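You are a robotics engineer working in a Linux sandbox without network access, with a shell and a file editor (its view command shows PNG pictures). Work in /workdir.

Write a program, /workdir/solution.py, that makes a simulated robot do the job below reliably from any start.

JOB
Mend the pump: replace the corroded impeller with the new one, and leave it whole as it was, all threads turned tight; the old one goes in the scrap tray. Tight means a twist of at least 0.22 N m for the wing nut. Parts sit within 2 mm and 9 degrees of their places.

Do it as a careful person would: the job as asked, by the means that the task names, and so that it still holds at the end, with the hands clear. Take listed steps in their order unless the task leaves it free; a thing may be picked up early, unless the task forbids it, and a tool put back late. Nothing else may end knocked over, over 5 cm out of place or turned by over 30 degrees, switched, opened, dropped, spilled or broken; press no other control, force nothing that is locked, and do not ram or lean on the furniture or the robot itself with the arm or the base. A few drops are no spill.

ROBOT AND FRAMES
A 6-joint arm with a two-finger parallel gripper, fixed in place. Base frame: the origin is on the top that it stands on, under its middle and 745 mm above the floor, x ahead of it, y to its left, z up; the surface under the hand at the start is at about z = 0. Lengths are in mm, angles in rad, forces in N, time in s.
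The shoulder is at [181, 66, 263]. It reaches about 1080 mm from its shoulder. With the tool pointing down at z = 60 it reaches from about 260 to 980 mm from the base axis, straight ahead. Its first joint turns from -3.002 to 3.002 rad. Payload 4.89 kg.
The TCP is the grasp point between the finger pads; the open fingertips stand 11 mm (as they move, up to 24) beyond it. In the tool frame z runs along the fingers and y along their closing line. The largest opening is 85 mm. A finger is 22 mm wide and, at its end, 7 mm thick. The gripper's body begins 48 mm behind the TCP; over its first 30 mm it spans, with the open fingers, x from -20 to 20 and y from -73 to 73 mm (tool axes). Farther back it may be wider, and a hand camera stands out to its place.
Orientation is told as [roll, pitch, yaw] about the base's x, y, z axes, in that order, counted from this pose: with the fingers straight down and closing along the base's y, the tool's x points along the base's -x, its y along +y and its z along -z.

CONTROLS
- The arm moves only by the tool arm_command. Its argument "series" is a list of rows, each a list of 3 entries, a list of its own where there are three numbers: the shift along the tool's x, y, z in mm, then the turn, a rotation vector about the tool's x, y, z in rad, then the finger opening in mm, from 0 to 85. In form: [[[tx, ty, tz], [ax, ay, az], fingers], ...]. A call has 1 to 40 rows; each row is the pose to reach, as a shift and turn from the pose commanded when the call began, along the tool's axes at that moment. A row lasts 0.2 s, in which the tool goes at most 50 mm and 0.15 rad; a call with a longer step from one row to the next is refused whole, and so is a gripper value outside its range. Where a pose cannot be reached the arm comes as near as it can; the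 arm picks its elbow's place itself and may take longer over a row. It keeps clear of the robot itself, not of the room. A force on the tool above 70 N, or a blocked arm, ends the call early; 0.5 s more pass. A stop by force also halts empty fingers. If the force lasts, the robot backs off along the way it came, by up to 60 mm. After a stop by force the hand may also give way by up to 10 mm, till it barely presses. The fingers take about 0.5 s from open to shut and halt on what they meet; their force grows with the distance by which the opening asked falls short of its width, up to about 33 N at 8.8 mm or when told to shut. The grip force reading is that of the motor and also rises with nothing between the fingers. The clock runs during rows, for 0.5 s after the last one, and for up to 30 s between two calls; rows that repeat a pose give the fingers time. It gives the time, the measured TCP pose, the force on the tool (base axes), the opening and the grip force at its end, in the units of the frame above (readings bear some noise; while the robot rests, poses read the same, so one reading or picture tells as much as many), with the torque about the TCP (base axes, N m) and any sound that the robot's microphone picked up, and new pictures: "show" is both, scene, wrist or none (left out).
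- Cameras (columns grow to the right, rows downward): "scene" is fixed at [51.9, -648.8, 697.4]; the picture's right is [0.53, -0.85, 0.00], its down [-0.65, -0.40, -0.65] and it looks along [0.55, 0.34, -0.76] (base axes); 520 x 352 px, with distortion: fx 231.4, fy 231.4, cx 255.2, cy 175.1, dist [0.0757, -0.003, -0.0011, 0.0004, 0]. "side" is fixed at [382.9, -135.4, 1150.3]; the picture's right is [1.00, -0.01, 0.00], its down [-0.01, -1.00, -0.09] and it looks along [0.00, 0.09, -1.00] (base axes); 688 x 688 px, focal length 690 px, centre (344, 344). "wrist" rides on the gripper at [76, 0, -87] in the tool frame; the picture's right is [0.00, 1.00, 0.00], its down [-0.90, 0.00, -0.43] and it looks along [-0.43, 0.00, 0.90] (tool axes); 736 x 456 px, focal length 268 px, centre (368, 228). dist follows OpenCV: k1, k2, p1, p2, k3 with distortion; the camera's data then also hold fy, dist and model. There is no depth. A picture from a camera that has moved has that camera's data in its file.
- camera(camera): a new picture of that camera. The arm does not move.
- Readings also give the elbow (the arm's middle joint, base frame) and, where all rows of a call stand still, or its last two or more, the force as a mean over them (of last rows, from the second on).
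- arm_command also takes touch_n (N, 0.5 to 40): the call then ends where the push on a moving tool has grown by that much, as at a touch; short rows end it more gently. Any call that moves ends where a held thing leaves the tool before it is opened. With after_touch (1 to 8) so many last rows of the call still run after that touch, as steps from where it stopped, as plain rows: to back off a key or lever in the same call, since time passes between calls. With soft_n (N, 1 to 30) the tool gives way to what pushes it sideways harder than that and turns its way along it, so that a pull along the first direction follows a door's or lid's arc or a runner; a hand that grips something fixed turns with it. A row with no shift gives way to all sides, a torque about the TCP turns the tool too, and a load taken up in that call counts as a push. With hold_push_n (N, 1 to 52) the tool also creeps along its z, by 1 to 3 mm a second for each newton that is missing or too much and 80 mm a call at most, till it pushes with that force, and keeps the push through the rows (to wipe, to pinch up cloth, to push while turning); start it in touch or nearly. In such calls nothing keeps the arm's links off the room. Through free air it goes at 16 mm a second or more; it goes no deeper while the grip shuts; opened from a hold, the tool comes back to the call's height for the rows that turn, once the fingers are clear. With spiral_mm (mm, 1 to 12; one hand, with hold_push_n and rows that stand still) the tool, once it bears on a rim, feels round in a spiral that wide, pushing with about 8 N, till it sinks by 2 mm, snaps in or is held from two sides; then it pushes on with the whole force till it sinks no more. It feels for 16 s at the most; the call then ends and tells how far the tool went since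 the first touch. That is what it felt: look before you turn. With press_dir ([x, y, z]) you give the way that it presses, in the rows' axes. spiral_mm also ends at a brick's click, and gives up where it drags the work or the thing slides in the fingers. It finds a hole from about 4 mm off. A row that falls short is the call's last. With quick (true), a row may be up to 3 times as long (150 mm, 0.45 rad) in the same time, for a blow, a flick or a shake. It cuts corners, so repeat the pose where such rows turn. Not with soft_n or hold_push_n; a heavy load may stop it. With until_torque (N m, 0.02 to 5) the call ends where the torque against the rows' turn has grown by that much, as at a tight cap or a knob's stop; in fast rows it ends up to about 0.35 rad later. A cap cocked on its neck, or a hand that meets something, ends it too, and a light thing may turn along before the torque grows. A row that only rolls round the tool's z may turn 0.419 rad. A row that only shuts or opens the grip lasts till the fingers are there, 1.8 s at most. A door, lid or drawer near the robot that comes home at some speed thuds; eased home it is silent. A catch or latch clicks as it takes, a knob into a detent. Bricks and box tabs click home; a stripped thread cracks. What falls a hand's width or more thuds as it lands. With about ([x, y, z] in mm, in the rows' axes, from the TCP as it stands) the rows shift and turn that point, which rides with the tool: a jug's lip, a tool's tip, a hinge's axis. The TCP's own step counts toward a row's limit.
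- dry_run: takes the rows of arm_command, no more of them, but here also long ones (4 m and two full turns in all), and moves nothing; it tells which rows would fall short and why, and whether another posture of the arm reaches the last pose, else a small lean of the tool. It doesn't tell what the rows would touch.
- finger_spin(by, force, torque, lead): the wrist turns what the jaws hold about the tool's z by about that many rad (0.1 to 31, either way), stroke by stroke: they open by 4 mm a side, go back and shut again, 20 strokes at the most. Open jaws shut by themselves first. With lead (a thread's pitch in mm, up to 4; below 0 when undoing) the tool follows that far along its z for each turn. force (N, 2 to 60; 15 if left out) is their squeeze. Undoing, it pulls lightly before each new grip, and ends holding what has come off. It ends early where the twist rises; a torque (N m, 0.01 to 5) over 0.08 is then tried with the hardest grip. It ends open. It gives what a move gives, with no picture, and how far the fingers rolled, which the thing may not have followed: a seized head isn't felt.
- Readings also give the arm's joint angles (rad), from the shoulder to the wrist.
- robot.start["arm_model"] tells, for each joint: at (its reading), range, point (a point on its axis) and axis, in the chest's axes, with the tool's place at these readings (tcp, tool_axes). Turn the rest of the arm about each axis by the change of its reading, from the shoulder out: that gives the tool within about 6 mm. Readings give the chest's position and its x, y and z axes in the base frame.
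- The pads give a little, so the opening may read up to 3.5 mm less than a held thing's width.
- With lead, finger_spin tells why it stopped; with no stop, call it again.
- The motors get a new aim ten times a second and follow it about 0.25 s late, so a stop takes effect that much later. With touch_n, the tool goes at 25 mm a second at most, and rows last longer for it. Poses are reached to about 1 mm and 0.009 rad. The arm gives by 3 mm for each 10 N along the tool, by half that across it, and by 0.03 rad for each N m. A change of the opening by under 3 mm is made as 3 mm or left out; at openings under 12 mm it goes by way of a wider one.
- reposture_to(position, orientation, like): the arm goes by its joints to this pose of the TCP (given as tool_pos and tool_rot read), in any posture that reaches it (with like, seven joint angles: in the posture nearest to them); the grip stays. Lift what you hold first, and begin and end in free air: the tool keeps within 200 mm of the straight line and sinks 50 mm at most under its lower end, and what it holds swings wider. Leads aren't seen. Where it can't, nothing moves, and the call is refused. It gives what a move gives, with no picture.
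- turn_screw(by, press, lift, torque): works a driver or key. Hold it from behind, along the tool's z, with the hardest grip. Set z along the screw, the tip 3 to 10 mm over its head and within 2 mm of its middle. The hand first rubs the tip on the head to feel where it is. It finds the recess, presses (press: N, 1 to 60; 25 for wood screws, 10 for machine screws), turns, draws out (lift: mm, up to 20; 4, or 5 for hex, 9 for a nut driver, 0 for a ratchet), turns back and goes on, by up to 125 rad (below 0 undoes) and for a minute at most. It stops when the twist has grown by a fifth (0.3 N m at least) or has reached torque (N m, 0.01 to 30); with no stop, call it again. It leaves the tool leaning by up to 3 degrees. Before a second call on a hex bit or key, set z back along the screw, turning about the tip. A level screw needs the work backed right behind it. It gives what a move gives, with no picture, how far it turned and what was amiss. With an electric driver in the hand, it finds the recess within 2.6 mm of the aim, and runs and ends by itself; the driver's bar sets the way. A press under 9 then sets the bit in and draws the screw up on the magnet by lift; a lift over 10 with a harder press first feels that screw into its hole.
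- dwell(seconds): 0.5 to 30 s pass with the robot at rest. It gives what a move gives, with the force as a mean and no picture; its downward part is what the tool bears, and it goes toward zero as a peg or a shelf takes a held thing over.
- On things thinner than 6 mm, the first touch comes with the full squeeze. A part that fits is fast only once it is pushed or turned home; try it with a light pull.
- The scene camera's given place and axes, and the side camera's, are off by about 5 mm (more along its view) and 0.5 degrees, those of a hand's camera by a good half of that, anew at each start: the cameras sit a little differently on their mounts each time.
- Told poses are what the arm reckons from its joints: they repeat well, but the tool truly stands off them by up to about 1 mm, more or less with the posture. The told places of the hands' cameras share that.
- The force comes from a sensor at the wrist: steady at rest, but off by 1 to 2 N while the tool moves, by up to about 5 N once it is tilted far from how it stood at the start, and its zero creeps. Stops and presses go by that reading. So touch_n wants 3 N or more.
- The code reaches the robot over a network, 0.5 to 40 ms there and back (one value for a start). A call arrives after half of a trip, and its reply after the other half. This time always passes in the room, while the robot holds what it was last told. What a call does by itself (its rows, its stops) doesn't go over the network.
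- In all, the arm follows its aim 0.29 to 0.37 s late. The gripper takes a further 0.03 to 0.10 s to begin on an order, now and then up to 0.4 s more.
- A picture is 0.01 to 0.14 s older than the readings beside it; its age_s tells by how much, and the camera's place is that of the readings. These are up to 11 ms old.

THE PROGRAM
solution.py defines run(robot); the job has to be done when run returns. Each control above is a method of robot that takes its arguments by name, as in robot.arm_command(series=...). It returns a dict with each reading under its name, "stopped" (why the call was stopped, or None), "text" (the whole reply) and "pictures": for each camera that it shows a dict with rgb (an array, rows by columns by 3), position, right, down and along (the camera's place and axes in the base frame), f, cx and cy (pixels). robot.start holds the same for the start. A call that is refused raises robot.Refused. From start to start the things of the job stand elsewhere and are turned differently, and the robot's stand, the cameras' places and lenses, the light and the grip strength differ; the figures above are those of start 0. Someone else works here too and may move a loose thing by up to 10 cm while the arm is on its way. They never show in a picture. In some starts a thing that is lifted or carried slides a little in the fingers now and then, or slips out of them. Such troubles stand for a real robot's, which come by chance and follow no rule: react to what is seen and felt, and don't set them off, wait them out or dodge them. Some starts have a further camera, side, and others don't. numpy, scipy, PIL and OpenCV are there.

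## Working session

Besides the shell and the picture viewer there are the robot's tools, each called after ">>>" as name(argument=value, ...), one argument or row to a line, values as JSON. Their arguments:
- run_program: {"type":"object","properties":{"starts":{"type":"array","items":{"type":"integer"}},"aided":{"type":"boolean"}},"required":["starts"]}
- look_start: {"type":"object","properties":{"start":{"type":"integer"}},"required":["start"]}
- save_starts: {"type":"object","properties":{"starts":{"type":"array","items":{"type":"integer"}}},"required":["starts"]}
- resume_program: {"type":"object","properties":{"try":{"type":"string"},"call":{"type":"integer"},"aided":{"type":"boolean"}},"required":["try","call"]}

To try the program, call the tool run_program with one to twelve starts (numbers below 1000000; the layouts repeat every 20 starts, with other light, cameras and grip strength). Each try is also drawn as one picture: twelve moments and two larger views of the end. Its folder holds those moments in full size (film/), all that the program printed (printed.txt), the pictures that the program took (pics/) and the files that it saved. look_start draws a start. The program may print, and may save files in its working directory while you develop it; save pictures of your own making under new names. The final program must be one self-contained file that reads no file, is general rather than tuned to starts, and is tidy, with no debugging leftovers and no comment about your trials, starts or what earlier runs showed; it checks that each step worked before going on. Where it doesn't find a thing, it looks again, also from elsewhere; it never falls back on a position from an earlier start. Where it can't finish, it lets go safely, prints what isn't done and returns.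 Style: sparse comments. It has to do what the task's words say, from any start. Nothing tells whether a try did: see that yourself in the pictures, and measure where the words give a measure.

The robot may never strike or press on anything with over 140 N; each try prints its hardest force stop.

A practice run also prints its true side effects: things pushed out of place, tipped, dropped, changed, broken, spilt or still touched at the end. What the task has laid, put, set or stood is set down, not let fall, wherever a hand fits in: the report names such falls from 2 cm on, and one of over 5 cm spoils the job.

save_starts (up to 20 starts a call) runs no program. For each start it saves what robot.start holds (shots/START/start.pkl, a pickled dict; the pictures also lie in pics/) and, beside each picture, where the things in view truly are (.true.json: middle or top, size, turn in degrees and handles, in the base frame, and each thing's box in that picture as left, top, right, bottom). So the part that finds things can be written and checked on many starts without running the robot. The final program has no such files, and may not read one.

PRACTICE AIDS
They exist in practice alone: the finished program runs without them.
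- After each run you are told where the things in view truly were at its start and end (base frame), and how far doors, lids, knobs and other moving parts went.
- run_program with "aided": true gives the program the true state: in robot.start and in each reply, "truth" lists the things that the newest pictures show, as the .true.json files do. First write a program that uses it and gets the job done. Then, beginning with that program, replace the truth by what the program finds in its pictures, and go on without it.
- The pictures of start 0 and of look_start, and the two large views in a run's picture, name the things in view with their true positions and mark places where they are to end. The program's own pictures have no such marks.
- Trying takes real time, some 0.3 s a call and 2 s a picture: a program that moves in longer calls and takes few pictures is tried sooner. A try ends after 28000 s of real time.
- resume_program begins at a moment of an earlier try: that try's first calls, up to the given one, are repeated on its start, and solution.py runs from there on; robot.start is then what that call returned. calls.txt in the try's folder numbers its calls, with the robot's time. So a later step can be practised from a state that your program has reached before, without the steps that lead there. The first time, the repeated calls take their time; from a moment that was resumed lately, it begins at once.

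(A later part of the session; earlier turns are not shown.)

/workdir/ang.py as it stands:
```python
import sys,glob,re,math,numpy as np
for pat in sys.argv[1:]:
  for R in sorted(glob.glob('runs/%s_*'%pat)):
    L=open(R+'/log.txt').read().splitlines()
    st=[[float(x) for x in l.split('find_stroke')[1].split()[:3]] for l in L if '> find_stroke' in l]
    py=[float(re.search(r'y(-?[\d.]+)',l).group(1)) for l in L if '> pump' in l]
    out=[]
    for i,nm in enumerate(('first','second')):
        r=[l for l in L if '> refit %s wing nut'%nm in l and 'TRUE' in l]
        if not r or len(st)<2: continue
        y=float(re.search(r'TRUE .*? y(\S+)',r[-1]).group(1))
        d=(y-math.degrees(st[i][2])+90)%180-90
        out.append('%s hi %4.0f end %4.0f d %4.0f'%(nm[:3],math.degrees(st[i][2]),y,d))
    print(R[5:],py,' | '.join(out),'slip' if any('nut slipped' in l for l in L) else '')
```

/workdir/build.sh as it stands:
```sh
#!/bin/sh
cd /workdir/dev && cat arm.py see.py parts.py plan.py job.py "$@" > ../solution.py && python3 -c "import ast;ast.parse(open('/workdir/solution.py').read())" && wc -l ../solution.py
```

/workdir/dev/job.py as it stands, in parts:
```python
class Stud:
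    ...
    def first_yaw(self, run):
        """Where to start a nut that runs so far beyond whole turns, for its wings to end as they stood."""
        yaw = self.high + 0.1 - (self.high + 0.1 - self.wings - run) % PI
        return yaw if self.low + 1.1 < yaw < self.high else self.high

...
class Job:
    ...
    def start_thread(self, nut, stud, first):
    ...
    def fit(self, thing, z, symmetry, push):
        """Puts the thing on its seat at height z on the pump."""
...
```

>>> run_program(
  starts=[141,142,143,144,145,146,147,148,152,153,155,156],
  aided=true,
)

```text
start 141: the program ran to its end; ended at 745 s after 253 calls; force stops 0; side effects: none; picture: runs/050_start141/film.png
truly, at the start (base frame, mm): new impeller middle [460.0, -323.0, 13.0], turned 34.0 degrees; pump cover middle [316.0, -179.0, 176.0], turned -45.0 degrees; wing nut middle [279.0, -120.0, 171.0], turned -45.0 degrees; wing nut middle [375.0, -216.0, 171.0], turned -45.0 degrees; corroded impeller middle [327.0, -168.0, 165.0], turned -45.0 degrees; scrap tray inside top [629.0, -325.0, 4.0], turned -45.0 degrees
truly, at the end (base frame, mm): new impeller middle [327.0, -168.0, 165.0], turned 133.0 degrees; pump cover middle [317.0, -179.0, 176.0], turned -45.0 degrees; wing nut middle [279.0, -120.0, 171.0], turned -49.0 degrees; wing nut middle [375.0, -216.0, 171.0], turned -48.0 degrees; corroded impeller middle [629.0, -325.0, 17.0], turned -41.0 degrees; scrap tray inside top [629.0, -325.0, 4.0], turned -45.0 degrees
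702 The pump is mended.
717 first  grip 33.2 w 4.3 [0.29, 0.43, 0.41, 0.44, 0.45, 0.44, 0.47, 0.52]
735 second grip 34.5 w 4.8 [0.23, 0.4, 0.53, 0.57, 0.67, 0.68, 0.66, 0.69]

start 142: the program ran to its end; ended at 836 s after 298 calls; force stops 0; side effects: none; picture: runs/050_start142/film.png
truly, at the start (base frame, mm): new impeller middle [618.0, -286.0, 13.0], turned 178.0 degrees; pump cover middle [351.0, -356.0, 176.0], turned -45.0 degrees; wing nut middle [314.0, -297.0, 171.0], turned -45.0 degrees; wing nut middle [410.0, -393.0, 171.0], turned -45.0 degrees; corroded impeller middle [362.0, -345.0, 165.0], turned -45.0 degrees; scrap tray inside top [665.0, -502.0, 4.0], turned -45.0 degrees; pump leaflet middle [282.0, 150.0, 133.0], turned -51.0 degrees
truly, at the end (base frame, mm): new impeller middle [362.0, -346.0, 165.0], turned 134.0 degrees; pump cover middle [352.0, -356.0, 176.0], turned -45.0 degrees; wing nut middle [314.0, -297.0, 171.0], turned -47.0 degrees; wing nut middle [410.0, -393.0, 171.0], turned -51.0 degrees; corroded impeller middle [664.0, -502.0, 17.0], turned -49.0 degrees; scrap tray inside top [665.0, -502.0, 4.0], turned -45.0 degrees
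361 Trying again: the new impeller slipped out
416 Trying again: the new impeller slipped out
794 The pump is mended.
809 first  grip 31.2 w 4.4 [0.21, 0.36, 0.4, 0.42, 0.46, 0.46, 0.5, 0.52]
826 second grip 31.6 w 5.2 [0.28, 0.45, 0.49, 0.54, 0.58, 0.58, 0.59, 0.59]

start 143: the program ran to its end; ended at 796 s after 275 calls; force stops 0; side effects: none; picture: runs/050_start143/film.png
truly, at the start (base frame, mm): new impeller middle [410.0, -390.0, 13.0], turned -150.0 degrees; pump cover middle [245.0, -320.0, 176.0], turned -45.0 degrees; wing nut middle [208.0, -262.0, 171.0], turned -45.0 degrees; wing nut middle [304.0, -358.0, 171.0], turned -45.0 degrees; corroded impeller middle [256.0, -310.0, 165.0], turned -45.0 degrees; scrap tray inside top [559.0, -467.0, 4.0], turned -45.0 degrees
truly, at the end (base frame, mm): new impeller middle [255.0, -310.0, 165.0], turned -45.0 degrees; pump cover middle [246.0, -320.0, 176.0], turned -45.0 degrees; wing nut middle [208.0, -262.0, 171.0], turned -51.0 degrees; wing nut middle [304.0, -358.0, 171.0], turned -52.0 degrees; corroded impeller middle [559.0, -466.0, 17.0], turned -55.0 degrees; scrap tray inside top [559.0, -467.0, 4.0], turned -45.0 degrees
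398 Trying again: the cover slipped out
752 The pump is mended.
768 first  grip 35.1 w 4.3 [0.23, 0.4, 0.47, 0.45, 0.45, 0.54, 0.49, 0.5]
786 second grip 34.5 w 4.8 [0.03, 0.22, 0.41, 0.47, 0.6, 0.61, 0.69, 0.68]

start 144: the program ran to its end; ended at 1207 s after 416 calls; force stops 0; side effects: none; picture: runs/050_start144/film.png
truly, at the start (base frame, mm): new impeller middle [473.0, -306.0, 13.0], turned -54.0 degrees; pump cover middle [281.0, -285.0, 176.0], turned -45.0 degrees; wing nut middle [243.0, -226.0, 171.0], turned -45.0 degrees; wing nut middle [339.0, -323.0, 171.0], turned -45.0 degrees; corroded impeller middle [291.0, -274.0, 165.0], turned -45.0 degrees; scrap tray inside top [594.0, -431.0, 4.0], turned -45.0 degrees
truly, at the end (base frame, mm): new impeller middle [291.0, -275.0, 165.0], turned -44.0 degrees; pump cover middle [280.0, -285.0, 176.0], turned -45.0 degrees; wing nut middle [243.0, -226.0, 171.0], turned -50.0 degrees; wing nut middle [339.0, -323.0, 171.0], turned -49.0 degrees; corroded impeller middle [593.0, -432.0, 17.0], turned -50.0 degrees; scrap tray inside top [594.0, -431.0, 4.0], turned -45.0 degrees
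306 Trying again: the cover slipped out
371 Trying again: the cover slipped out
583 Trying again: the cover wasn't where it had been seen
708 Trying again: the second wing nut wasn't where it had been seen
969 Trying again: the first wing nut slipped out
1162 The pump is mended.
1178 first  grip 36.8 w 4.3 [0.34, 0.39, 0.43, 0.42, 0.48, 0.45, 0.48, 0.48]
1196 second grip 36.7 w 4.9 [0.22, 0.34, 0.45, 0.67, 0.62, 0.71, 0.65, 0.66]

start 145: the program ran to its end; ended at 741 s after 255 calls; force stops 0; side effects: none; picture: runs/050_start145/film.png
truly, at the start (base frame, mm): new impeller middle [675.0, -307.0, 13.0], turned -150.0 degrees; pump cover middle [422.0, -356.0, 176.0], turned -45.0 degrees; wing nut middle [385.0, -297.0, 171.0], turned -45.0 degrees; wing nut middle [481.0, -393.0, 171.0], turned -45.0 degrees; corroded impeller middle [433.0, -345.0, 165.0], turned -45.0 degrees; scrap tray inside top [643.0, -502.0, 4.0], turned 25.0 degrees; pump leaflet middle [413.0, 54.0, 133.0], turned -24.0 degrees
truly, at the end (base frame, mm): new impeller middle [433.0, -345.0, 165.0], turned -139.0 degrees; pump cover middle [422.0, -355.0, 176.0], turned -45.0 degrees; wing nut middle [385.0, -297.0, 171.0], turned -48.0 degrees; wing nut middle [481.0, -393.0, 171.0], turned -50.0 degrees; corroded impeller middle [642.0, -501.0, 17.0], turned -51.0 degrees; scrap tray inside top [643.0, -502.0, 4.0], turned 25.0 degrees; pump leaflet middle [413.0, 54.0, 133.0], turned -24.0 degrees
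698 The pump is mended.
713 first  grip 26.7 w 4.8 [0.28, 0.43, 0.44, 0.45, 0.46, 0.5, 0.49, 0.51]
731 second grip 26.8 w 5.2 [0.27, 0.37, 0.44, 0.49, 0.49, 0.5, 0.5, 0.52]

start 146: the program ran to its end; ended at 730 s after 257 calls; force stops 0; side effects: none; picture: runs/050_start146/film.png
truly, at the start (base frame, mm): new impeller middle [463.0, -218.0, 13.0], turned -132.0 degrees; pump cover middle [281.0, -214.0, 176.0], turned -45.0 degrees; wing nut middle [243.0, -156.0, 171.0], turned -45.0 degrees; wing nut middle [339.0, -252.0, 171.0], turned -45.0 degrees; corroded impeller middle [291.0, -204.0, 165.0], turned -45.0 degrees; scrap tray inside top [537.0, -354.0, 4.0], turned 106.0 degrees
truly, at the end (base frame, mm): new impeller middle [292.0, -204.0, 165.0], turned -136.0 degrees; pump cover middle [281.0, -214.0, 176.0], turned -45.0 degrees; wing nut middle [243.0, -156.0, 171.0], turned -50.0 degrees; wing nut middle [339.0, -252.0, 171.0], turned -53.0 degrees; corroded impeller middle [537.0, -355.0, 17.0], turned -50.0 degrees; scrap tray inside top [537.0, -354.0, 4.0], turned 106.0 degrees; pump leaflet middle [205.0, 211.0, 133.0], turned -33.0 degrees
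689 The pump is mended.
703 first  grip 35.8 w 4.3 [0.28, 0.42, 0.48, 0.5, 0.48, 0.51, 0.52, 0.53]
720 second grip 35.3 w 4.9 [0.26, 0.51, 0.48, 0.67, 0.63, 0.68, 0.69, 0.68]

start 147: the program ran to its end; ended at 740 s after 254 calls; force stops 0; side effects: none; picture: runs/050_start147/film.png
truly, at the start (base frame, mm): new impeller middle [505.0, -475.0, 13.0], turned -40.0 degrees; pump cover middle [351.0, -356.0, 176.0], turned -45.0 degrees; wing nut middle [314.0, -297.0, 171.0], turned -45.0 degrees; wing nut middle [410.0, -393.0, 171.0], turned -45.0 degrees; corroded impeller middle [362.0, -345.0, 165.0], turned -45.0 degrees; scrap tray inside top [665.0, -502.0, 4.0], turned -45.0 degrees
truly, at the end (base frame, mm): new impeller middle [361.0, -345.0, 165.0], turned 44.0 degrees; pump cover middle [351.0, -355.0, 176.0], turned -45.0 degrees; wing nut middle [314.0, -297.0, 171.0], turned -52.0 degrees; wing nut middle [410.0, -393.0, 171.0], turned -52.0 degrees; corroded impeller middle [663.0, -503.0, 17.0], turned -49.0 degrees; scrap tray inside top [665.0, -502.0, 4.0], turned -45.0 degrees
697 The pump is mended.
712 first  grip 32.5 w 4.3 [0.28, 0.43, 0.4, 0.43, 0.42, 0.43, 0.47, 0.46]
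730 second grip 33.3 w 5.2 [0.28, 0.49, 0.55, 0.54, 0.59, 0.6, 0.61, 0.61]

start 148: the program ran to its end; ended at 762 s after 254 calls; force stops 0; side effects: none; picture: runs/050_start148/film.png
truly, at the start (base frame, mm): new impeller middle [353.0, -374.0, 13.0], turned -135.0 degrees; pump cover middle [245.0, -250.0, 176.0], turned -45.0 degrees; wing nut middle [208.0, -191.0, 171.0], turned -45.0 degrees; wing nut middle [304.0, -287.0, 171.0], turned -45.0 degrees; corroded impeller middle [256.0, -239.0, 165.0], turned -45.0 degrees; scrap tray inside top [559.0, -396.0, 4.0], turned -45.0 degrees
truly, at the end (base frame, mm): new impeller middle [256.0, -239.0, 165.0], turned 47.0 degrees; pump cover middle [246.0, -250.0, 176.0], turned -45.0 degrees; wing nut middle [208.0, -191.0, 171.0], turned -50.0 degrees; wing nut middle [304.0, -287.0, 171.0], turned -49.0 degrees; corroded impeller middle [559.0, -395.0, 17.0], turned -51.0 degrees; scrap tray inside top [559.0, -396.0, 4.0], turned -45.0 degrees
718 The pump is mended.
733 first  grip 28.9 w 4.5 [0.2, 0.29, 0.42, 0.43, 0.46, 0.43, 0.49, 0.5]
751 second grip 29.7 w 5.1 [0.39, 0.44, 0.55, 0.55, 0.56, 0.55, 0.6, 0.58]

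start 152: the program ran to its end; ended at 758 s after 309 calls; force stops 0; side effects: none; picture: runs/050_start152/film.png
truly, at the start (base frame, mm): new impeller middle [450.0, -135.0, 13.0], turned -66.0 degrees; pump cover middle [281.0, -144.0, 176.0], turned -45.0 degrees; wing nut middle [243.0, -85.0, 171.0], turned -45.0 degrees; wing nut middle [339.0, -181.0, 171.0], turned -45.0 degrees; corroded impeller middle [291.0, -133.0, 165.0], turned -45.0 degrees; scrap tray inside top [542.0, -285.0, 4.0], turned 168.0 degrees
truly, at the end (base frame, mm): new impeller middle [291.0, -133.0, 165.0], turned -45.0 degrees; pump cover middle [280.0, -144.0, 176.0], turned -45.0 degrees; wing nut middle [243.0, -85.0, 171.0], turned 25.0 degrees; wing nut middle [339.0, -181.0, 171.0], turned -48.0 degrees; corroded impeller middle [542.0, -286.0, 17.0], turned -45.0 degrees; scrap tray inside top [542.0, -285.0, 4.0], turned 168.0 degrees
709 The pump is mended.
727 first  grip 30.1 w 4.4 [0.24, 0.34, 0.43, 0.43, 0.42, 0.42, 0.44, 0.45]
747 second grip 31.0 w 4.8 [0.15, 0.28, 0.28, 0.49, 0.52, 0.52, 0.6, 0.6]

start 153: the program ran to its end; ended at 752 s after 255 calls; force stops 0; side effects: none; picture: runs/050_start153/film.png
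truly, at the start (base frame, mm): new impeller middle [190.0, -701.0, 13.0], turned -157.0 degrees; pump cover middle [197.0, -500.0, 176.0], turned -90.0 degrees; wing nut middle [212.0, -432.0, 171.0], turned -90.0 degrees; wing nut middle [212.0, -568.0, 171.0], turned -90.0 degrees; corroded impeller middle [212.0, -500.0, 165.0], turned -90.0 degrees; scrap tray inside top [351.0, -610.0, 4.0], turned -95.0 degrees
truly, at the end (base frame, mm): new impeller middle [212.0, -500.0, 165.0], turned -90.0 degrees; pump cover middle [197.0, -499.0, 176.0], turned -90.0 degrees; wing nut middle [212.0, -432.0, 171.0], turned -95.0 degrees; wing nut middle [212.0, -568.0, 171.0], turned -96.0 degrees; corroded impeller middle [350.0, -610.0, 17.0], turned -76.0 degrees; scrap tray inside top [351.0, -610.0, 4.0], turned -95.0 degrees; scrap tray middle [351.0, -610.0, 14.0], turned -95.0 degrees
708 The pump is mended.
723 first  grip 31.9 w 4.3 [0.28, 0.42, 0.45, 0.45, 0.45, 0.47, 0.47, 0.5]
741 second grip 32.2 w 5.2 [0.17, 0.36, 0.47, 0.54, 0.59, 0.61, 0.61, 0.62]

start 155: the program ran to its end; ended at 731 s after 253 calls; force stops 0; side effects: none; picture: runs/050_start155/film.png
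truly, at the start (base frame, mm): new impeller middle [126.0, -619.0, 13.0], turned -114.0 degrees; pump cover middle [197.0, -500.0, 176.0], turned -90.0 degrees; wing nut middle [212.0, -432.0, 171.0], turned -90.0 degrees; wing nut middle [212.0, -568.0, 171.0], turned -90.0 degrees; corroded impeller middle [212.0, -500.0, 165.0], turned -90.0 degrees; scrap tray inside top [274.0, -667.0, 4.0], turned 7.0 degrees; scrap tray middle [274.0, -667.0, 14.0], turned 7.0 degrees
truly, at the end (base frame, mm): new impeller middle [212.0, -500.0, 165.0], turned 87.0 degrees; pump cover middle [197.0, -499.0, 176.0], turned -90.0 degrees; wing nut middle [212.0, -432.0, 171.0], turned -91.0 degrees; wing nut middle [212.0, -568.0, 171.0], turned -98.0 degrees; corroded impeller middle [273.0, -667.0, 17.0], turned -105.0 degrees; scrap tray inside top [274.0, -667.0, 4.0], turned 7.0 degrees; scrap tray middle [274.0, -667.0, 14.0], turned 7.0 degrees
688 The pump is mended.
703 first  grip 32.7 w 4.4 [0.21, 0.29, 0.41, 0.46, 0.47, 0.49, 0.46, 0.46]
720 second grip 32.9 w 4.8 [0.21, 0.33, 0.47, 0.53, 0.58, 0.61, 0.63, 0.63]

start 156: the program ran to its end; ended at 870 s after 290 calls; force stops 0; side effects: none; picture: runs/050_start156/film.png
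truly, at the start (base frame, mm): new impeller middle [166.0, -649.0, 13.0], turned -151.0 degrees; pump cover middle [147.0, -450.0, 176.0], turned -90.0 degrees; wing nut middle [162.0, -382.0, 171.0], turned -90.0 degrees; wing nut middle [162.0, -518.0, 171.0], turned -90.0 degrees; corroded impeller middle [162.0, -450.0, 165.0], turned -90.0 degrees; scrap tray inside top [265.0, -775.0, 4.0], turned -90.0 degrees
truly, at the end (base frame, mm): new impeller middle [162.0, -450.0, 165.0], turned -90.0 degrees; pump cover middle [147.0, -450.0, 176.0], turned -90.0 degrees; wing nut middle [162.0, -382.0, 171.0], turned -95.0 degrees; wing nut middle [162.0, -518.0, 171.0], turned -96.0 degrees; corroded impeller middle [262.0, -784.0, 17.0], turned -85.0 degrees; scrap tray inside top [263.0, -784.0, 4.0], turned -93.0 degrees
154 Trying again: the first wing nut slipped out
824 The pump is mended.
840 first  grip 39.8 w 4.3 [0.34, 0.43, 0.44, 0.51, 0.5, 0.52, 0.51, 0.52]
859 second grip 40.3 w 4.3 [0.38, 0.51, 0.55, 0.6, 0.62, 0.65, 0.63, 0.67]
```

```bash
cd /workdir && grep -h "find_stroke" runs/050_start152/log.txt runs/049_start132/log.txt runs/046_start112/log.txt runs/04[0-3]_start{72,92}/log.txt 2>/dev/null; python3 ang.py 050 | cut -c1-110; grep -c "spiral_mm" runs/050_*/log.txt | tr '\n' ' '
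```

```text
  35.4 #20   > find_stroke -3.76 -2.56 0.58 lean [0. 0. 0.] 0.1s
  35.4 #21    dry survey/find_stroke row 3, 4, 5, 6, 7, 8, 9 (row 3: the arm would meet the robot's body; short by 11.0 mm and 
  35.4 #23 survey/find_stroke 17  [339.7, -182.7, 279.7] [0.0, 0.0, -1.16] w 17.2 F [0.0, -0.09, 0.1] Tz -0.01    
  45.4 #28    dry survey/find_stroke row 4 (row 4: the arm would meet the robot's body; short by 13.0 mm and 0.0 rad; no clear 
  45.4 #29    dry survey/find_stroke row 4 (row 4: the arm would meet the robot's body; short by 28.0 mm and 0.0 rad; no clear 
  45.4 #30    dry survey/find_stroke row 4 (row 4: the arm would meet the robot's body; short by 24.0 mm and 0.0 rad; no clear 
  45.4 #31    dry survey/find_stroke row 3 (row 3: the arm would meet the robot's body; short by 26.0 mm and 0.0 rad; no clear 
  45.4 #32    dry survey/find_stroke row 3 (row 3: the arm would meet the robot's body; short by 8.0 mm and 0.0 rad; no clear p
  45.4 #35    dry survey/find_stroke row 3 (row 3: the arm would meet the robot's body; short by 30.0 mm and 0.0 rad; no clear 
  45.4 #36    dry survey/find_stroke row 2, 3 (row 2: the arm would meet the robot's body; short by 8.0 mm and 0.0 rad; no clea
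  45.4 #37    dry survey/find_stroke row 2, 3 (row 2: the arm would meet the robot's body; short by 8.0 mm and 0.0 rad; no clea
  45.4 #38    dry survey/find_stroke row 2, 3 (row 2: the arm would meet the robot's body; short by 8.0 mm and 0.0 rad; no clea
  45.4 #39    dry survey/find_stroke row 3 (row 3: the arm would meet the robot's body; short by 30.0 mm and 0.0 rad; no clear 
  45.4 #42    dry survey/find_stroke row 3 (row 3: the arm would meet the robot's body; short by 15.0 mm and 0.0 rad; no clear 
  45.4 #43    dry survey/find_stroke row 3 (row 3: the arm would meet the robot's body; short by 28.0 mm and 0.0 rad; no clear 
  45.4 #44    dry survey/find_stroke row 4 (row 4: the arm would meet the robot's body; short by 24.0 mm and 0.0 rad; no clear 
  45.4 #45    dry survey/find_stroke row 4 (row 4: the arm would meet the robot's body; short by 26.0 mm and 0.0 rad; no clear 
  45.4 #62    dry survey/find_stroke row 3 (row 3: the arm would meet the robot's body; short by 21.0 mm and 0.0 rad; no clear 
  45.4 #63    dry survey/find_stroke row 3 (row 3: the arm would meet the robot's body; short by 30.0 mm and 0.0 rad; no clear 
  45.4 #64    dry survey/find_stroke row 3 (row 3: the arm would meet the robot's body; short by 30.0 mm and 0.0 rad; no clear 
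  45.4 #65    dry survey/find_stroke row 3 (row 3: the arm would meet the robot's body; short by 29.0 mm and 0.0 rad; no clear 
  45.4 #66    dry survey/find_stroke row 3 (row 3: the arm would meet the robot's body; short by 19.0 mm and 0.0 rad; no clear 
  45.4 #77   > find_stroke -4.09 -4.09 -1.83 lean [0.013 0.027 0.   ] 0.2s
  33.6 #20   > find_stroke -3.76 -2.56 0.58 lean [0. 0. 0.] 0.1s
  33.6 #21    dry survey/find_stroke row 3, 4, 5, 6, 7, 8, 9 (row 3: the arm would meet the robot's body; short by 11.0 mm and 
  33.6 #23 survey/find_stroke 17  [339.0, -181.7, 279.4] [0.0, 0.0, -1.16] w 16.5 F [-0.36, 0.85, 0.13] Tz -0.01    
  45.5 #28    dry survey/find_stroke row 4 (row 4: the arm would meet the robot's body; short by 4.0 mm and 0.0 rad; no clear p
  45.5 #29    dry survey/find_stroke row 4 (row 4: the arm would meet the robot's body; short by 24.0 mm and 0.0 rad; no clear 
  45.5 #30    dry survey/find_stroke row 4 (row 4: the arm would meet the robot's body; short by 21.0 mm and 0.0 rad; no clear 
  45.5 #31    dry survey/find_stroke row 3 (row 3: the arm would meet the robot's body; short by 24.0 mm and 0.0 rad; no clear 
  45.5 #32    dry survey/find_stroke row 3 (row 3: the arm would meet the robot's body; short by 5.0 mm and 0.0 rad; no clear p
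  45.5 #35    dry survey/find_stroke row 3 (row 3: the arm would meet the robot's body; short by 28.0 mm and 0.0 rad; no clear 
  45.5 #36    dry survey/find_stroke row 2, 3 (row 2: the arm would meet the robot's body; short by 6.0 mm and 0.0 rad; no clea
  45.5 #37    dry survey/find_stroke row 2, 3 (row 2: the arm would meet the robot's body; short by 6.0 mm and 0.0 rad; no clea
  45.5 #38    dry survey/find_stroke row 2, 3 (row 2: the arm would meet the robot's body; short by 6.0 mm and 0.0 rad; no clea
  45.5 #39    dry survey/find_stroke row 3 (row 3: the arm would meet the robot's body; short by 30.0 mm and 0.0 rad; no clear 
  45.5 #42    dry survey/find_stroke row 3 (row 3: the arm would meet the robot's body; short by 9.0 mm and 0.0 rad; no clear p
  45.5 #43    dry survey/find_stroke row 3 (row 3: the arm would meet the robot's body; short by 24.0 mm and 0.0 rad; no clear 
  45.5 #44    dry survey/find_stroke row 4 (row 4: the arm would meet the robot's body; short by 21.0 mm and 0.0 rad; no clear 
  45.5 #45    dry survey/find_stroke row 4 (row 4: the arm would meet the robot's body; short by 24.0 mm and 0.0 rad; no clear 
  45.5 #62    dry survey/find_stroke row 3 (row 3: the arm would meet the robot's body; short by 19.0 mm and 0.0 rad; no clear 
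  45.5 #63    dry survey/find_stroke row 3 (row 3: the arm would meet the robot's body; short by 28.0 mm and 0.0 rad; no clear 
  45.5 #64    dry survey/find_stroke row 3 (row 3: the arm would meet the robot's body; short by 28.0 mm and 0.0 rad; no clear 
  45.5 #65    dry survey/find_stroke row 3 (row 3: the arm would meet the robot's body; short by 29.0 mm and 0.0 rad; no clear 
  45.5 #66    dry survey/find_stroke row 3 (row 3: the arm would meet the robot's body; short by 18.0 mm and 0.0 rad; no clear 
  45.5 #77   > find_stroke -4.08 -4.08 -1.83 lean [0.012 0.027 0.   ] 0.2s
  34.5 #20   > find_stroke -3.76 -2.56 0.58 lean [0. 0. 0.] 0.1s
  34.5 #21    dry survey/find_stroke row 9, 10, 11, 12, 13, 14, 15 (row 9: the arm would meet the robot's body; short by 12.0 m
  34.5 #23 survey/find_stroke 21  [340.1, -180.7, 279.7] [0.0, 0.0, -1.16] w 16.8 F [-0.15, 0.55, -0.24] Tz 0.0    
  45.1 #28    dry survey/find_stroke row 4 (row 4: the arm would meet the robot's body; short by 4.0 mm and 0.0 rad; another po
  45.1 #29    dry survey/find_stroke row 4 (row 4: the arm would meet the robot's body; short by 24.0 mm and 0.0 rad; no clear 
  45.1 #30    dry survey/find_stroke row 4 (row 4: the arm would meet the robot's body; short by 21.0 mm and 0.0 rad; no clear 
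  45.1 #31    dry survey/find_stroke row 3 (row 3: the arm would meet the robot's body; short by 24.0 mm and 0.0 rad; no clear 
  45.1 #35    dry survey/find_stroke row 3 (row 3: the arm would meet the robot's body; short by 29.0 mm and 0.0 rad; no clear 
  45.1 #36    dry survey/find_stroke row 2, 3 (row 2: the arm would meet the robot's body; short by 8.0 mm and 0.0 rad; no clea
  45.1 #37    dry survey/find_stroke row 2, 3 (row 2: the arm would meet the robot's body; short by 8.0 mm and 0.0 rad; no clea
  45.1 #38    dry survey/find_stroke row 2, 3 (row 2: the arm would meet the robot's body; short by 8.0 mm and 0.0 rad; no clea
  45.1 #39    dry survey/find_stroke row 3 (row 3: the arm would meet the robot's body; short by 30.0 mm and 0.0 rad; no clear 
  45.1 #42    dry survey/find_stroke row 3 (row 3: the arm would meet the robot's body; short by 9.0 mm and 0.0 rad; no clear p
  45.1 #43    dry survey/find_stroke row 3 (row 3: the arm would meet the robot's body; short by 25.0 mm and 0.0 rad; no clear 
  45.1 #44    dry survey/find_stroke row 4 (row 4: the arm would meet the robot's body; short by 21.0 mm and 0.0 rad; no clear 
  45.1 #45    dry survey/find_stroke row 4 (row 4: the arm would meet the robot's body; short by 24.0 mm and 0.0 rad; no clear 
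  45.1 #62    dry survey/find_stroke row 3 (row 3: the arm would meet the robot's body; short by 19.0 mm and 0.0 rad; no clear 
  45.1 #63    dry survey/find_stroke row 3 (row 3: the arm would meet the robot's body; short by 29.0 mm and 0.0 rad; no clear 
  45.1 #64    dry survey/find_stroke row 3 (row 3: the arm would meet the robot's body; short by 29.0 mm and 0.0 rad; no clear 
  45.1 #65    dry survey/find_stroke row 3 (row 3: the arm would meet the robot's body; short by 29.0 mm and 0.0 rad; no clear 
  45.1 #66    dry survey/find_stroke row 3 (row 3: the arm would meet the robot's body; short by 18.0 mm and 0.0 rad; no clear 
  45.1 #77   > find_stroke -4.09 -4.09 -1.83 lean [0.013 0.027 0.   ] 0.2s
  34.2 #20   > find_stroke -3.76 -2.56 0.58 lean [0. 0. 0.] 0.1s
  34.2 #21    dry survey/find_stroke row 3, 4, 5, 6, 7, 8, 9 (row 3: the arm would meet the robot's body; short by 10.0 mm and 
  34.2 #23 survey/find_stroke 17  [340.4, -182.4, 279.8] [0.0, 0.0, -1.16] w 17.2 F [0.04, -0.31, -0.38] Tz -0.01    
  45.4 #29    dry survey/find_stroke row 4 (row 4: the arm would meet the robot's body; short by 24.0 mm and 0.0 rad; no clear 
  45.4 #30    dry survey/find_stroke row 4 (row 4: the arm would meet the robot's body; short by 19.0 mm and 0.0 rad; no clear 
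  45.4 #31    dry survey/find_stroke row 3 (row 3: the arm would meet the robot's body; short by 23.0 mm and 0.0 rad; no clear 
  45.4 #35    dry survey/find_stroke row 3 (row 3: the arm would meet the robot's body; short by 29.0 mm and 0.0 rad; no clear 
  45.4 #36    dry survey/find_stroke row 2, 3 (row 2: the arm would meet the robot's body; short by 6.0 mm and 0.0 rad; no clea
  45.4 #37    dry survey/find_stroke row 2, 3 (row 2: the arm would meet the robot's body; short by 6.0 mm and 0.0 rad; no clea
  45.4 #38    dry survey/find_stroke row 2, 3 (row 2: the arm would meet the robot's body; short by 6.0 mm and 0.0 rad; no clea
  45.4 #39    dry survey/find_stroke row 3 (row 3: the arm would meet the robot's body; short by 29.0 mm and 0.0 rad; no clear 
  45.4 #42    dry survey/find_stroke row 3 (row 3: the arm would meet the robot's body; short by 6.0 mm and 0.0 rad; no clear p
  45.4 #43    dry survey/find_stroke row 3 (row 3: the arm would meet the robot's body; short by 24.0 mm and 0.0 rad; no clear 
  45.4 #44    dry survey/find_stroke row 4 (row 4: the arm would meet the robot's body; short by 19.0 mm and 0.0 rad; no clear 
  45.4 #45    dry survey/find_stroke row 4 (row 4: the arm would meet the robot's body; short by 23.0 mm and 0.0 rad; no clear 
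  45.4 #62    dry survey/find_stroke row 3 (row 3: the arm would meet the robot's body; short by 19.0 mm and 0.0 rad; no clear 
  45.4 #63    dry survey/find_stroke row 3 (row 3: the arm would meet the robot's body; short by 29.0 mm and 0.0 rad; no clear 
  45.4 #64    dry survey/find_stroke row 3 (row 3: the arm would meet the robot's body; short by 29.0 mm and 0.0 rad; no clear 
  45.4 #65    dry survey/find_stroke row 3 (row 3: the arm would meet the robot's body; short by 29.0 mm and 0.0 rad; no clear 
  45.4 #66    dry survey/find_stroke row 3 (row 3: the arm would meet the robot's body; short by 18.0 mm and 0.0 rad; no clear 
  45.4 #77   > find_stroke -4.09 -4.09 -1.83 lean [0.013 0.027 0.   ] 0.2s
  34.0 #20   > find_stroke -3.76 -2.56 0.58 lean [0. 0. 0.] 0.1s
  34.0 #21    dry survey/find_stroke row 9, 10, 11, 12, 13, 14, 15 (row 9: the arm would meet the robot's body; short by 12.0 m
  34.0 #23 survey/find_stroke 21  [339.5, -181.4, 279.6] [0.0, 0.0, -1.17] w 16.7 F [-0.07, 0.04, 0.41] Tz 0.03    
  44.9 #28    dry survey/find_stroke row 4 (row 4: the arm would meet the robot's body; short by 11.0 mm and 0.0 rad; no clear 
  44.9 #29    dry survey/find_stroke row 4 (row 4: the arm would meet the robot's body; short by 25.0 mm and 0.0 rad; no clear 
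  44.9 #30    dry survey/find_stroke row 4 (row 4: the arm would meet the robot's body; short by 23.0 mm and 0.0 rad; no clear 
  44.9 #31    dry survey/find_stroke row 3 (row 3: the arm would meet the robot's body; short by 25.0 mm and 0.0 rad; no clear 
  44.9 #32    dry survey/find_stroke row 3 (row 3: the arm would meet the robot's body; short by 6.0 mm and 0.0 rad; no clear p
  44.9 #35    dry survey/find_stroke row 3 (row 3: the arm would meet the robot's body; short by 29.0 mm and 0.0 rad; no clear 
  44.9 #36    dry survey/find_stroke row 2, 3 (row 2: the arm would meet the robot's body; short by 8.0 mm and 0.0 rad; no clea
  44.9 #37    dry survey/find_stroke row 2, 3 (row 2: the arm would meet the robot's body; short by 8.0 mm and 0.0 rad; no clea
  44.9 #38    dry survey/find_stroke row 2, 3 (row 2: the arm would meet the robot's body; short by 8.0 mm and 0.0 rad; no clea
  44.9 #39    dry survey/find_stroke row 3 (row 3: the arm would meet the robot's body; short by 30.0 mm and 0.0 rad; no clear 
  44.9 #42    dry survey/find_stroke row 3 (row 3: the arm would meet the robot's body; short by 14.0 mm and 0.0 rad; no clear 
  44.9 #43    dry survey/find_stroke row 3 (row 3: the arm would meet the robot's body; short by 26.0 mm and 0.0 rad; no clear 
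  44.9 #44    dry survey/find_stroke row 4 (row 4: the arm would meet the robot's body; short by 23.0 mm and 0.0 rad; no clear 
  44.9 #45    dry survey/find_stroke row 4 (row 4: the arm would meet the robot's body; short by 25.0 mm and 0.0 rad; no clear 
  44.9 #62    dry survey/find_stroke row 3 (row 3: the arm would meet the robot's body; short by 20.0 mm and 0.0 rad; no clear 
  44.9 #63    dry survey/find_stroke row 3 (row 3: the arm would meet the robot's body; short by 29.0 mm and 0.0 rad; no clear 
  44.9 #64    dry survey/find_stroke row 3 (row 3: the arm would meet the robot's body; short by 29.0 mm and 0.0 rad; no clear 
  44.9 #65    dry survey/find_stroke row 3 (row 3: the arm would meet the robot's body; short by 29.0 mm and 0.0 rad; no clear 
  44.9 #66    dry survey/find_stroke row 3 (row 3: the arm would meet the robot's body; short by 18.0 mm and 0.0 rad; no clear 
  44.9 #77   > find_stroke -4.09 -4.09 -1.84 lean [0.013 0.027 0.   ] 0.2s
050_start141 [-45.0] fir hi   35 end  -43 d  -78 | sec hi   29 end  -46 d  -75 
050_start142 [-45.0] fir hi   27 end  -46 d  -73 | sec hi   21 end  -44 d  -65 
050_start143 [-44.9] fir hi   16 end  -47 d  -63 | sec hi    3 end  -48 d  -51 
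050_start144 [-45.1] fir hi   22 end  -44 d  -66 | sec hi   11 end  -46 d  -57 slip
050_start145 [-45.0] fir hi   34 end  -45 d  -79 | sec hi   30 end  -46 d  -76 
050_start146 [-45.0] fir hi   27 end  -48 d  -75 | sec hi   15 end  -46 d  -61 
050_start147 [-45.3] fir hi   27 end  -46 d  -73 | sec hi   21 end  -48 d  -69 
050_start148 [-44.8] fir hi   19 end  -45 d  -64 | sec hi    4 end  -46 d  -50 
050_start152 [-45.2] fir hi   33 end  -42 d  -75 | sec hi -105 end   28 d  -47 
050_start153 [-90.2] fir hi    2 end  -90 d   88 | sec hi    2 end  -92 d   86 
050_start155 [-90.1] fir hi    2 end  -93 d   85 | sec hi    2 end  -87 d  -89 
050_start156 [-90.0] fir hi   -3 end  -90 d  -87 | sec hi   -5 end  -90 d  -85 slip
runs/050_start141/log.txt:2 runs/050_start142/log.txt:2 runs/050_start143/log.txt:2 runs/050_start144/log.txt:2 runs/050_start145/log.txt:3 runs/050_start146/log.txt:2 runs/050_start147/log.txt:2 runs/050_start148/log.txt:2 runs/050_start152/log.txt:3 runs/050_start153/log.txt:2 runs/050_start155/log.txt:3 runs/050_start156/log.txt:2 
```

```bash
cd /workdir && sed -i 's/self.low + 1.1 < yaw/self.low + 0.8 < yaw/' dev/job.py; for r in 043 046 049; do grep -c "start_thread.*spiral_mm" runs/${r}_*/log.txt | cut -d: -f2 | tr '\n' ' '; echo; done; for s in 145 152 155; do grep "start_thread" runs/050_start$s/log.txt | cut -c1-230 | grep -B1 -A3 "spiral_mm" | grep -B5 -A2 "spiral_mm': 6" ; echo; done
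```

```text
2 2 2 2 2 2 2 2 2 2 2 2 
2 2 2 2 2 2 2 2 2 0 2 2 
2 2 2 2 2 2 2 2 2 2 2 2 
```

```bash
cd /workdir && for s in 145 152 155; do grep "spiral_mm" runs/050_start$s/log.txt | cut -c1-200; done; grep -c "fit.*spiral_mm" runs/04[0-369]_*/log.txt | cut -d: -f2 | tr '\n' ' '; ./build.sh debug.py
```

```text
 368.8 #109 run/fit 2 {'hold_push_n': 10, 'spiral_mm': 3} [432.2, -344.8, 188.0] [0.0, -0.01, -0.81] w 24.0 F [-0.59, 1.28, 4.42] Tz 0.03 stopped in row 2: it sank and bears again, or is held from two
 428.8 #135 screw_on/start_thread 2 {'hold_push_n': 8, 'spiral_mm': 4} [384.9, -296.8, 201.5] [-0.0, -0.0, 0.08] w 4.0 F [-1.11, 0.83, 6.47] Tz 0.05 stopped in row 2: it sank and bears again, or is he
 563.7 #176 screw_on/start_thread 2 {'hold_push_n': 8, 'spiral_mm': 4} [480.5, -392.9, 201.8] [-0.0, -0.01, -0.17] w 4.0 F [-0.88, 1.74, 6.48] Tz 0.01 stopped in row 2: it sank and bears again, or is 
 373.9 #166 run/fit 2 {'hold_push_n': 10, 'spiral_mm': 3} [291.2, -132.6, 187.5] [-0.01, -0.01, -0.95] w 23.6 F [-1.0, 2.56, 3.32] Tz 0.01 stopped in row 2: it sank and bears again, or is held from tw
 437.8 #192 screw_on/start_thread 2 {'hold_push_n': 8, 'spiral_mm': 4} [243.5, -85.5, 202.5] [-0.02, 0.01, -1.83] w 4.1 F [-0.44, 1.53, 6.44] Tz 0.0 stopped in row 2: it sank and bears again, or is he
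 570.1 #233 screw_on/start_thread 2 {'hold_push_n': 8, 'spiral_mm': 4} [339.4, -181.9, 207.1] [0.01, 0.01, -0.17] w 4.1 F [-0.49, 0.55, 7.1] Tz 0.02 stopped in row 2: it sank and bears again, or is he
 369.0 #109 run/fit 2 {'hold_push_n': 10, 'spiral_mm': 3} [211.9, -498.2, 187.3] [0.01, -0.02, -1.56] w 24.1 F [0.26, 2.88, 4.07] Tz 0.01 stopped in row 2: it sank and bears again, or is held from two
 428.6 #135 screw_on/start_thread 2 {'hold_push_n': 8, 'spiral_mm': 4} [212.2, -431.1, 202.1] [-0.01, -0.01, -0.69] w 4.0 F [0.3, 0.57, 6.82] Tz 0.0 stopped in row 2: it sank and bears again, or is he
 557.4 #176 screw_on/start_thread 2 {'hold_push_n': 8, 'spiral_mm': 4} [212.3, -567.3, 201.9] [0.0, -0.01, -0.97] w 4.0 F [-0.19, 0.76, 6.6] Tz -0.01 stopped in row 2: it sank and bears again, or is h
1 0 0 0 0 0 0 0 0 0 1 0 0 0 0 0 0 1 0 0 0 1 0 1 0 0 0 0 1 0 1 0 1 1 0 0 0 0 0 0 0 0 0 0 0 0 0 1 0 0 1 1 1 1 0 0 1 0 0 0 0 1 0 1 0 0 0 0 0 1 1 0 2093 ../solution.py
```

>>> run_program(
  starts=[172,192,212,149,150,151,154,157,158,159,160,161],
  aided=true,
)

```text
start 172: the program ran to its end; ended at 753 s after 306 calls; force stops 0; side effects: none; picture: runs/051_start172/film.png
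truly, at the start (base frame, mm): new impeller middle [450.0, -135.0, 13.0], turned -66.0 degrees; pump cover middle [281.0, -144.0, 176.0], turned -45.0 degrees; wing nut middle [243.0, -85.0, 171.0], turned -45.0 degrees; wing nut middle [339.0, -181.0, 171.0], turned -45.0 degrees; corroded impeller middle [291.0, -133.0, 165.0], turned -45.0 degrees; scrap tray inside top [542.0, -285.0, 4.0], turned 168.0 degrees
truly, at the end (base frame, mm): new impeller middle [291.0, -133.0, 165.0], turned -45.0 degrees; pump cover middle [281.0, -144.0, 176.0], turned -45.0 degrees; wing nut middle [243.0, -85.0, 171.0], turned -46.0 degrees; wing nut middle [339.0, -181.0, 171.0], turned -46.0 degrees; corroded impeller middle [543.0, -286.0, 17.0], turned -44.0 degrees; scrap tray inside top [542.0, -285.0, 4.0], turned 168.0 degrees
388 Trying again: the cover wasn't where it had been seen
744 The pump is mended.

start 192: the program ran to its end; ended at 715 s after 281 calls; force stops 0; side effects: none; picture: runs/051_start192/film.png
truly, at the start (base frame, mm): new impeller middle [450.0, -135.0, 13.0], turned -66.0 degrees; pump cover middle [281.0, -144.0, 176.0], turned -45.0 degrees; wing nut middle [243.0, -85.0, 171.0], turned -45.0 degrees; wing nut middle [339.0, -181.0, 171.0], turned -45.0 degrees; corroded impeller middle [291.0, -133.0, 165.0], turned -45.0 degrees; scrap tray inside top [542.0, -285.0, 4.0], turned 168.0 degrees
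truly, at the end (base frame, mm): new impeller middle [292.0, -133.0, 165.0], turned -44.0 degrees; pump cover middle [281.0, -144.0, 176.0], turned -45.0 degrees; wing nut middle [243.0, -85.0, 171.0], turned -43.0 degrees; wing nut middle [339.0, -181.0, 171.0], turned -43.0 degrees; corroded impeller middle [541.0, -285.0, 17.0], turned -44.0 degrees; scrap tray inside top [542.0, -285.0, 4.0], turned 168.0 degrees
706 The pump is mended.

start 212: the program ran to its end; ended at 800 s after 324 calls; force stops 0; side effects: none; picture: runs/051_start212/film.png
truly, at the start (base frame, mm): new impeller middle [450.0, -135.0, 13.0], turned -66.0 degrees; pump cover middle [281.0, -144.0, 176.0], turned -45.0 degrees; wing nut middle [243.0, -85.0, 171.0], turned -45.0 degrees; wing nut middle [339.0, -181.0, 171.0], turned -45.0 degrees; corroded impeller middle [291.0, -133.0, 165.0], turned -45.0 degrees; scrap tray inside top [542.0, -285.0, 4.0], turned 168.0 degrees
truly, at the end (base frame, mm): new impeller middle [291.0, -133.0, 165.0], turned -45.0 degrees; pump cover middle [281.0, -143.0, 176.0], turned -45.0 degrees; wing nut middle [243.0, -85.0, 171.0], turned -43.0 degrees; wing nut middle [339.0, -181.0, 171.0], turned -44.0 degrees; corroded impeller middle [541.0, -287.0, 17.0], turned -44.0 degrees; scrap tray inside top [542.0, -285.0, 4.0], turned 168.0 degrees
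300 Trying again: the cover slipped out
348 Trying again: the cover slipped out
791 The pump is mended.

start 149: the program ran to its end; ended at 704 s after 224 calls; force stops 0; side effects: none; picture: runs/051_start149/film.png
truly, at the start (base frame, mm): new impeller middle [481.0, -398.0, 13.0], turned 55.0 degrees; pump cover middle [316.0, -320.0, 176.0], turned -45.0 degrees; wing nut middle [279.0, -262.0, 171.0], turned -45.0 degrees; wing nut middle [375.0, -358.0, 171.0], turned -45.0 degrees; corroded impeller middle [327.0, -310.0, 165.0], turned -45.0 degrees; scrap tray inside top [629.0, -467.0, 4.0], turned -45.0 degrees
truly, at the end (base frame, mm): new impeller middle [326.0, -310.0, 165.0], turned 45.0 degrees; pump cover middle [316.0, -320.0, 176.0], turned -45.0 degrees; wing nut middle [279.0, -262.0, 171.0], turned -45.0 degrees; wing nut middle [375.0, -358.0, 171.0], turned -44.0 degrees; corroded impeller middle [629.0, -469.0, 17.0], turned -50.0 degrees; scrap tray inside top [629.0, -467.0, 4.0], turned -45.0 degrees
696 The pump is mended.

start 150: the program ran to its end; ended at 740 s after 242 calls; force stops 0; side effects: none; picture: runs/051_start150/film.png
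truly, at the start (base frame, mm): new impeller middle [408.0, -413.0, 13.0], turned -56.0 degrees; pump cover middle [281.0, -285.0, 176.0], turned -45.0 degrees; wing nut middle [243.0, -226.0, 171.0], turned -45.0 degrees; wing nut middle [339.0, -322.0, 171.0], turned -45.0 degrees; corroded impeller middle [291.0, -274.0, 165.0], turned -45.0 degrees; scrap tray inside top [566.0, -359.0, 4.0], turned 90.0 degrees
truly, at the end (base frame, mm): new impeller middle [291.0, -274.0, 165.0], turned 45.0 degrees; pump cover middle [281.0, -285.0, 176.0], turned -45.0 degrees; wing nut middle [243.0, -226.0, 171.0], turned -46.0 degrees; wing nut middle [339.0, -322.0, 171.0], turned -45.0 degrees; corroded impeller middle [567.0, -360.0, 17.0], turned -53.0 degrees; scrap tray inside top [566.0, -359.0, 4.0], turned 90.0 degrees; pump leaflet middle [315.0, 127.0, 133.0], turned -27.0 degrees
384 Trying again: the cover wasn't where it had been seen
732 The pump is mended.

start 151: the program ran to its end; ended at 690 s after 230 calls; force stops 0; side effects: none; picture: runs/051_start151/film.png
truly, at the start (base frame, mm): new impeller middle [639.0, -296.0, 13.0], turned -65.0 degrees; pump cover middle [422.0, -285.0, 176.0], turned -45.0 degrees; wing nut middle [385.0, -226.0, 171.0], turned -45.0 degrees; wing nut middle [481.0, -323.0, 171.0], turned -45.0 degrees; corroded impeller middle [433.0, -274.0, 165.0], turned -45.0 degrees; scrap tray inside top [735.0, -431.0, 4.0], turned -45.0 degrees
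truly, at the end (base frame, mm): new impeller middle [432.0, -275.0, 165.0], turned -45.0 degrees; pump cover middle [422.0, -285.0, 176.0], turned -45.0 degrees; wing nut middle [385.0, -226.0, 171.0], turned -48.0 degrees; wing nut middle [481.0, -323.0, 171.0], turned -46.0 degrees; corroded impeller middle [734.0, -431.0, 17.0], turned -42.0 degrees; scrap tray inside top [735.0, -431.0, 4.0], turned -45.0 degrees
682 The pump is mended.

start 154: the program ran to its end; ended at 716 s after 229 calls; force stops 0; side effects: none; picture: runs/051_start154/film.png
truly, at the start (base frame, mm): new impeller middle [447.0, -341.0, 13.0], turned -70.0 degrees; pump cover middle [316.0, -179.0, 176.0], turned -45.0 degrees; wing nut middle [279.0, -120.0, 171.0], turned -45.0 degrees; wing nut middle [375.0, -216.0, 171.0], turned -45.0 degrees; corroded impeller middle [327.0, -168.0, 165.0], turned -45.0 degrees; scrap tray inside top [629.0, -325.0, 4.0], turned -45.0 degrees; scrap tray middle [629.0, -325.0, 14.0], turned -45.0 degrees
truly, at the end (base frame, mm): new impeller middle [327.0, -169.0, 165.0], turned -135.0 degrees; pump cover middle [317.0, -179.0, 176.0], turned -45.0 degrees; wing nut middle [279.0, -120.0, 171.0], turned -48.0 degrees; wing nut middle [375.0, -216.0, 171.0], turned -43.0 degrees; corroded impeller middle [629.0, -324.0, 17.0], turned -42.0 degrees; scrap tray inside top [629.0, -325.0, 4.0], turned -45.0 degrees; pump leaflet middle [236.0, 256.0, 133.0], turned -31.0 degrees
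708 The pump is mended.

start 157: the program ran to its end; ended at 702 s after 228 calls; force stops 0; side effects: none; picture: runs/051_start157/film.png
truly, at the start (base frame, mm): new impeller middle [553.0, -243.0, 13.0], turned 91.0 degrees; pump cover middle [281.0, -285.0, 176.0], turned -45.0 degrees; wing nut middle [243.0, -226.0, 171.0], turned -45.0 degrees; wing nut middle [339.0, -322.0, 171.0], turned -45.0 degrees; corroded impeller middle [291.0, -274.0, 165.0], turned -45.0 degrees; scrap tray inside top [594.0, -431.0, 4.0], turned -45.0 degrees; scrap tray middle [594.0, -431.0, 14.0], turned -45.0 degrees
truly, at the end (base frame, mm): new impeller middle [291.0, -275.0, 165.0], turned 135.0 degrees; pump cover middle [281.0, -285.0, 176.0], turned -45.0 degrees; wing nut middle [243.0, -226.0, 171.0], turned -46.0 degrees; wing nut middle [339.0, -322.0, 171.0], turned -47.0 degrees; corroded impeller middle [594.0, -431.0, 17.0], turned -50.0 degrees; scrap tray inside top [594.0, -431.0, 4.0], turned -45.0 degrees; pump leaflet middle [237.0, 154.0, 133.0], turned -40.0 degrees
694 The pump is mended.

start 158: the program ran to its end; ended at 688 s after 228 calls; force stops 0; side effects: none; picture: runs/051_start158/film.png
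truly, at the start (base frame, mm): new impeller middle [495.0, -326.0, 13.0], turned -173.0 degrees; pump cover middle [351.0, -214.0, 176.0], turned -45.0 degrees; wing nut middle [314.0, -156.0, 171.0], turned -45.0 degrees; wing nut middle [410.0, -252.0, 171.0], turned -45.0 degrees; corroded impeller middle [362.0, -204.0, 165.0], turned -45.0 degrees; scrap tray inside top [665.0, -361.0, 4.0], turned -45.0 degrees; scrap tray middle [665.0, -361.0, 14.0], turned -45.0 degrees
truly, at the end (base frame, mm): new impeller middle [362.0, -204.0, 165.0], turned -134.0 degrees; pump cover middle [352.0, -215.0, 176.0], turned -45.0 degrees; wing nut middle [314.0, -156.0, 171.0], turned -48.0 degrees; wing nut middle [410.0, -252.0, 171.0], turned -43.0 degrees; corroded impeller middle [664.0, -360.0, 17.0], turned -38.0 degrees; scrap tray inside top [665.0, -361.0, 4.0], turned -45.0 degrees
680 The pump is mended.

start 159: the program ran to its end; ended at 698 s after 227 calls; force stops 0; side effects: none; picture: runs/051_start159/film.png
truly, at the start (base frame, mm): new impeller middle [476.0, -365.0, 13.0], turned 24.0 degrees; pump cover middle [351.0, -214.0, 176.0], turned -45.0 degrees; wing nut middle [314.0, -156.0, 171.0], turned -45.0 degrees; wing nut middle [410.0, -252.0, 171.0], turned -45.0 degrees; corroded impeller middle [362.0, -204.0, 165.0], turned -45.0 degrees; scrap tray inside top [665.0, -361.0, 4.0], turned -45.0 degrees; pump leaflet middle [347.0, 323.0, 133.0], turned -43.0 degrees
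truly, at the end (base frame, mm): new impeller middle [362.0, -204.0, 165.0], turned 45.0 degrees; pump cover middle [351.0, -215.0, 176.0], turned -45.0 degrees; wing nut middle [314.0, -156.0, 171.0], turned -42.0 degrees; wing nut middle [410.0, -252.0, 171.0], turned -41.0 degrees; corroded impeller middle [665.0, -362.0, 17.0], turned -42.0 degrees; scrap tray inside top [665.0, -361.0, 4.0], turned -45.0 degrees
690 The pump is mended.

start 160: the program ran to its end; ended at 795 s after 265 calls; force stops 0; side effects: none; picture: runs/051_start160/film.png
truly, at the start (base frame, mm): new impeller middle [560.0, -93.0, 13.0], turned 31.0 degrees; pump cover middle [387.0, -179.0, 176.0], turned -45.0 degrees; wing nut middle [349.0, -120.0, 171.0], turned -45.0 degrees; wing nut middle [445.0, -216.0, 171.0], turned -45.0 degrees; corroded impeller middle [397.0, -168.0, 165.0], turned -45.0 degrees; scrap tray inside top [643.0, -202.0, 4.0], turned 142.0 degrees; pump leaflet middle [408.0, 284.0, 133.0], turned -52.0 degrees
truly, at the end (base frame, mm): new impeller middle [398.0, -168.0, 165.0], turned -42.0 degrees; pump cover middle [387.0, -178.0, 176.0], turned -45.0 degrees; wing nut middle [349.0, -120.0, 171.0], turned -43.0 degrees; wing nut middle [445.0, -216.0, 171.0], turned -50.0 degrees; corroded impeller middle [644.0, -203.0, 17.0], turned -27.0 degrees; scrap tray inside top [643.0, -202.0, 4.0], turned 142.0 degrees; scrap tray middle [643.0, -202.0, 14.0], turned 142.0 degrees
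351 Trying again: the new impeller wasn't where it had been seen
402 Trying again: the new impeller slipped out
786 The pump is mended.

start 161: the program ran to its end; ended at 714 s after 227 calls; force stops 0; side effects: none; picture: runs/051_start161/film.png
truly, at the start (base frame, mm): new impeller middle [460.0, -323.0, 13.0], turned 34.0 degrees; pump cover middle [316.0, -179.0, 176.0], turned -45.0 degrees; wing nut middle [279.0, -120.0, 171.0], turned -45.0 degrees; wing nut middle [375.0, -216.0, 171.0], turned -45.0 degrees; corroded impeller middle [327.0, -168.0, 165.0], turned -45.0 degrees; scrap tray inside top [629.0, -325.0, 4.0], turned -45.0 degrees
truly, at the end (base frame, mm): new impeller middle [327.0, -169.0, 165.0], turned -45.0 degrees; pump cover middle [316.0, -179.0, 176.0], turned -45.0 degrees; wing nut middle [279.0, -120.0, 171.0], turned -46.0 degrees; wing nut middle [375.0, -216.0, 171.0], turned -48.0 degrees; corroded impeller middle [629.0, -324.0, 17.0], turned -41.0 degrees; scrap tray inside top [629.0, -325.0, 4.0], turned -45.0 degrees
706 The pump is mended.
```

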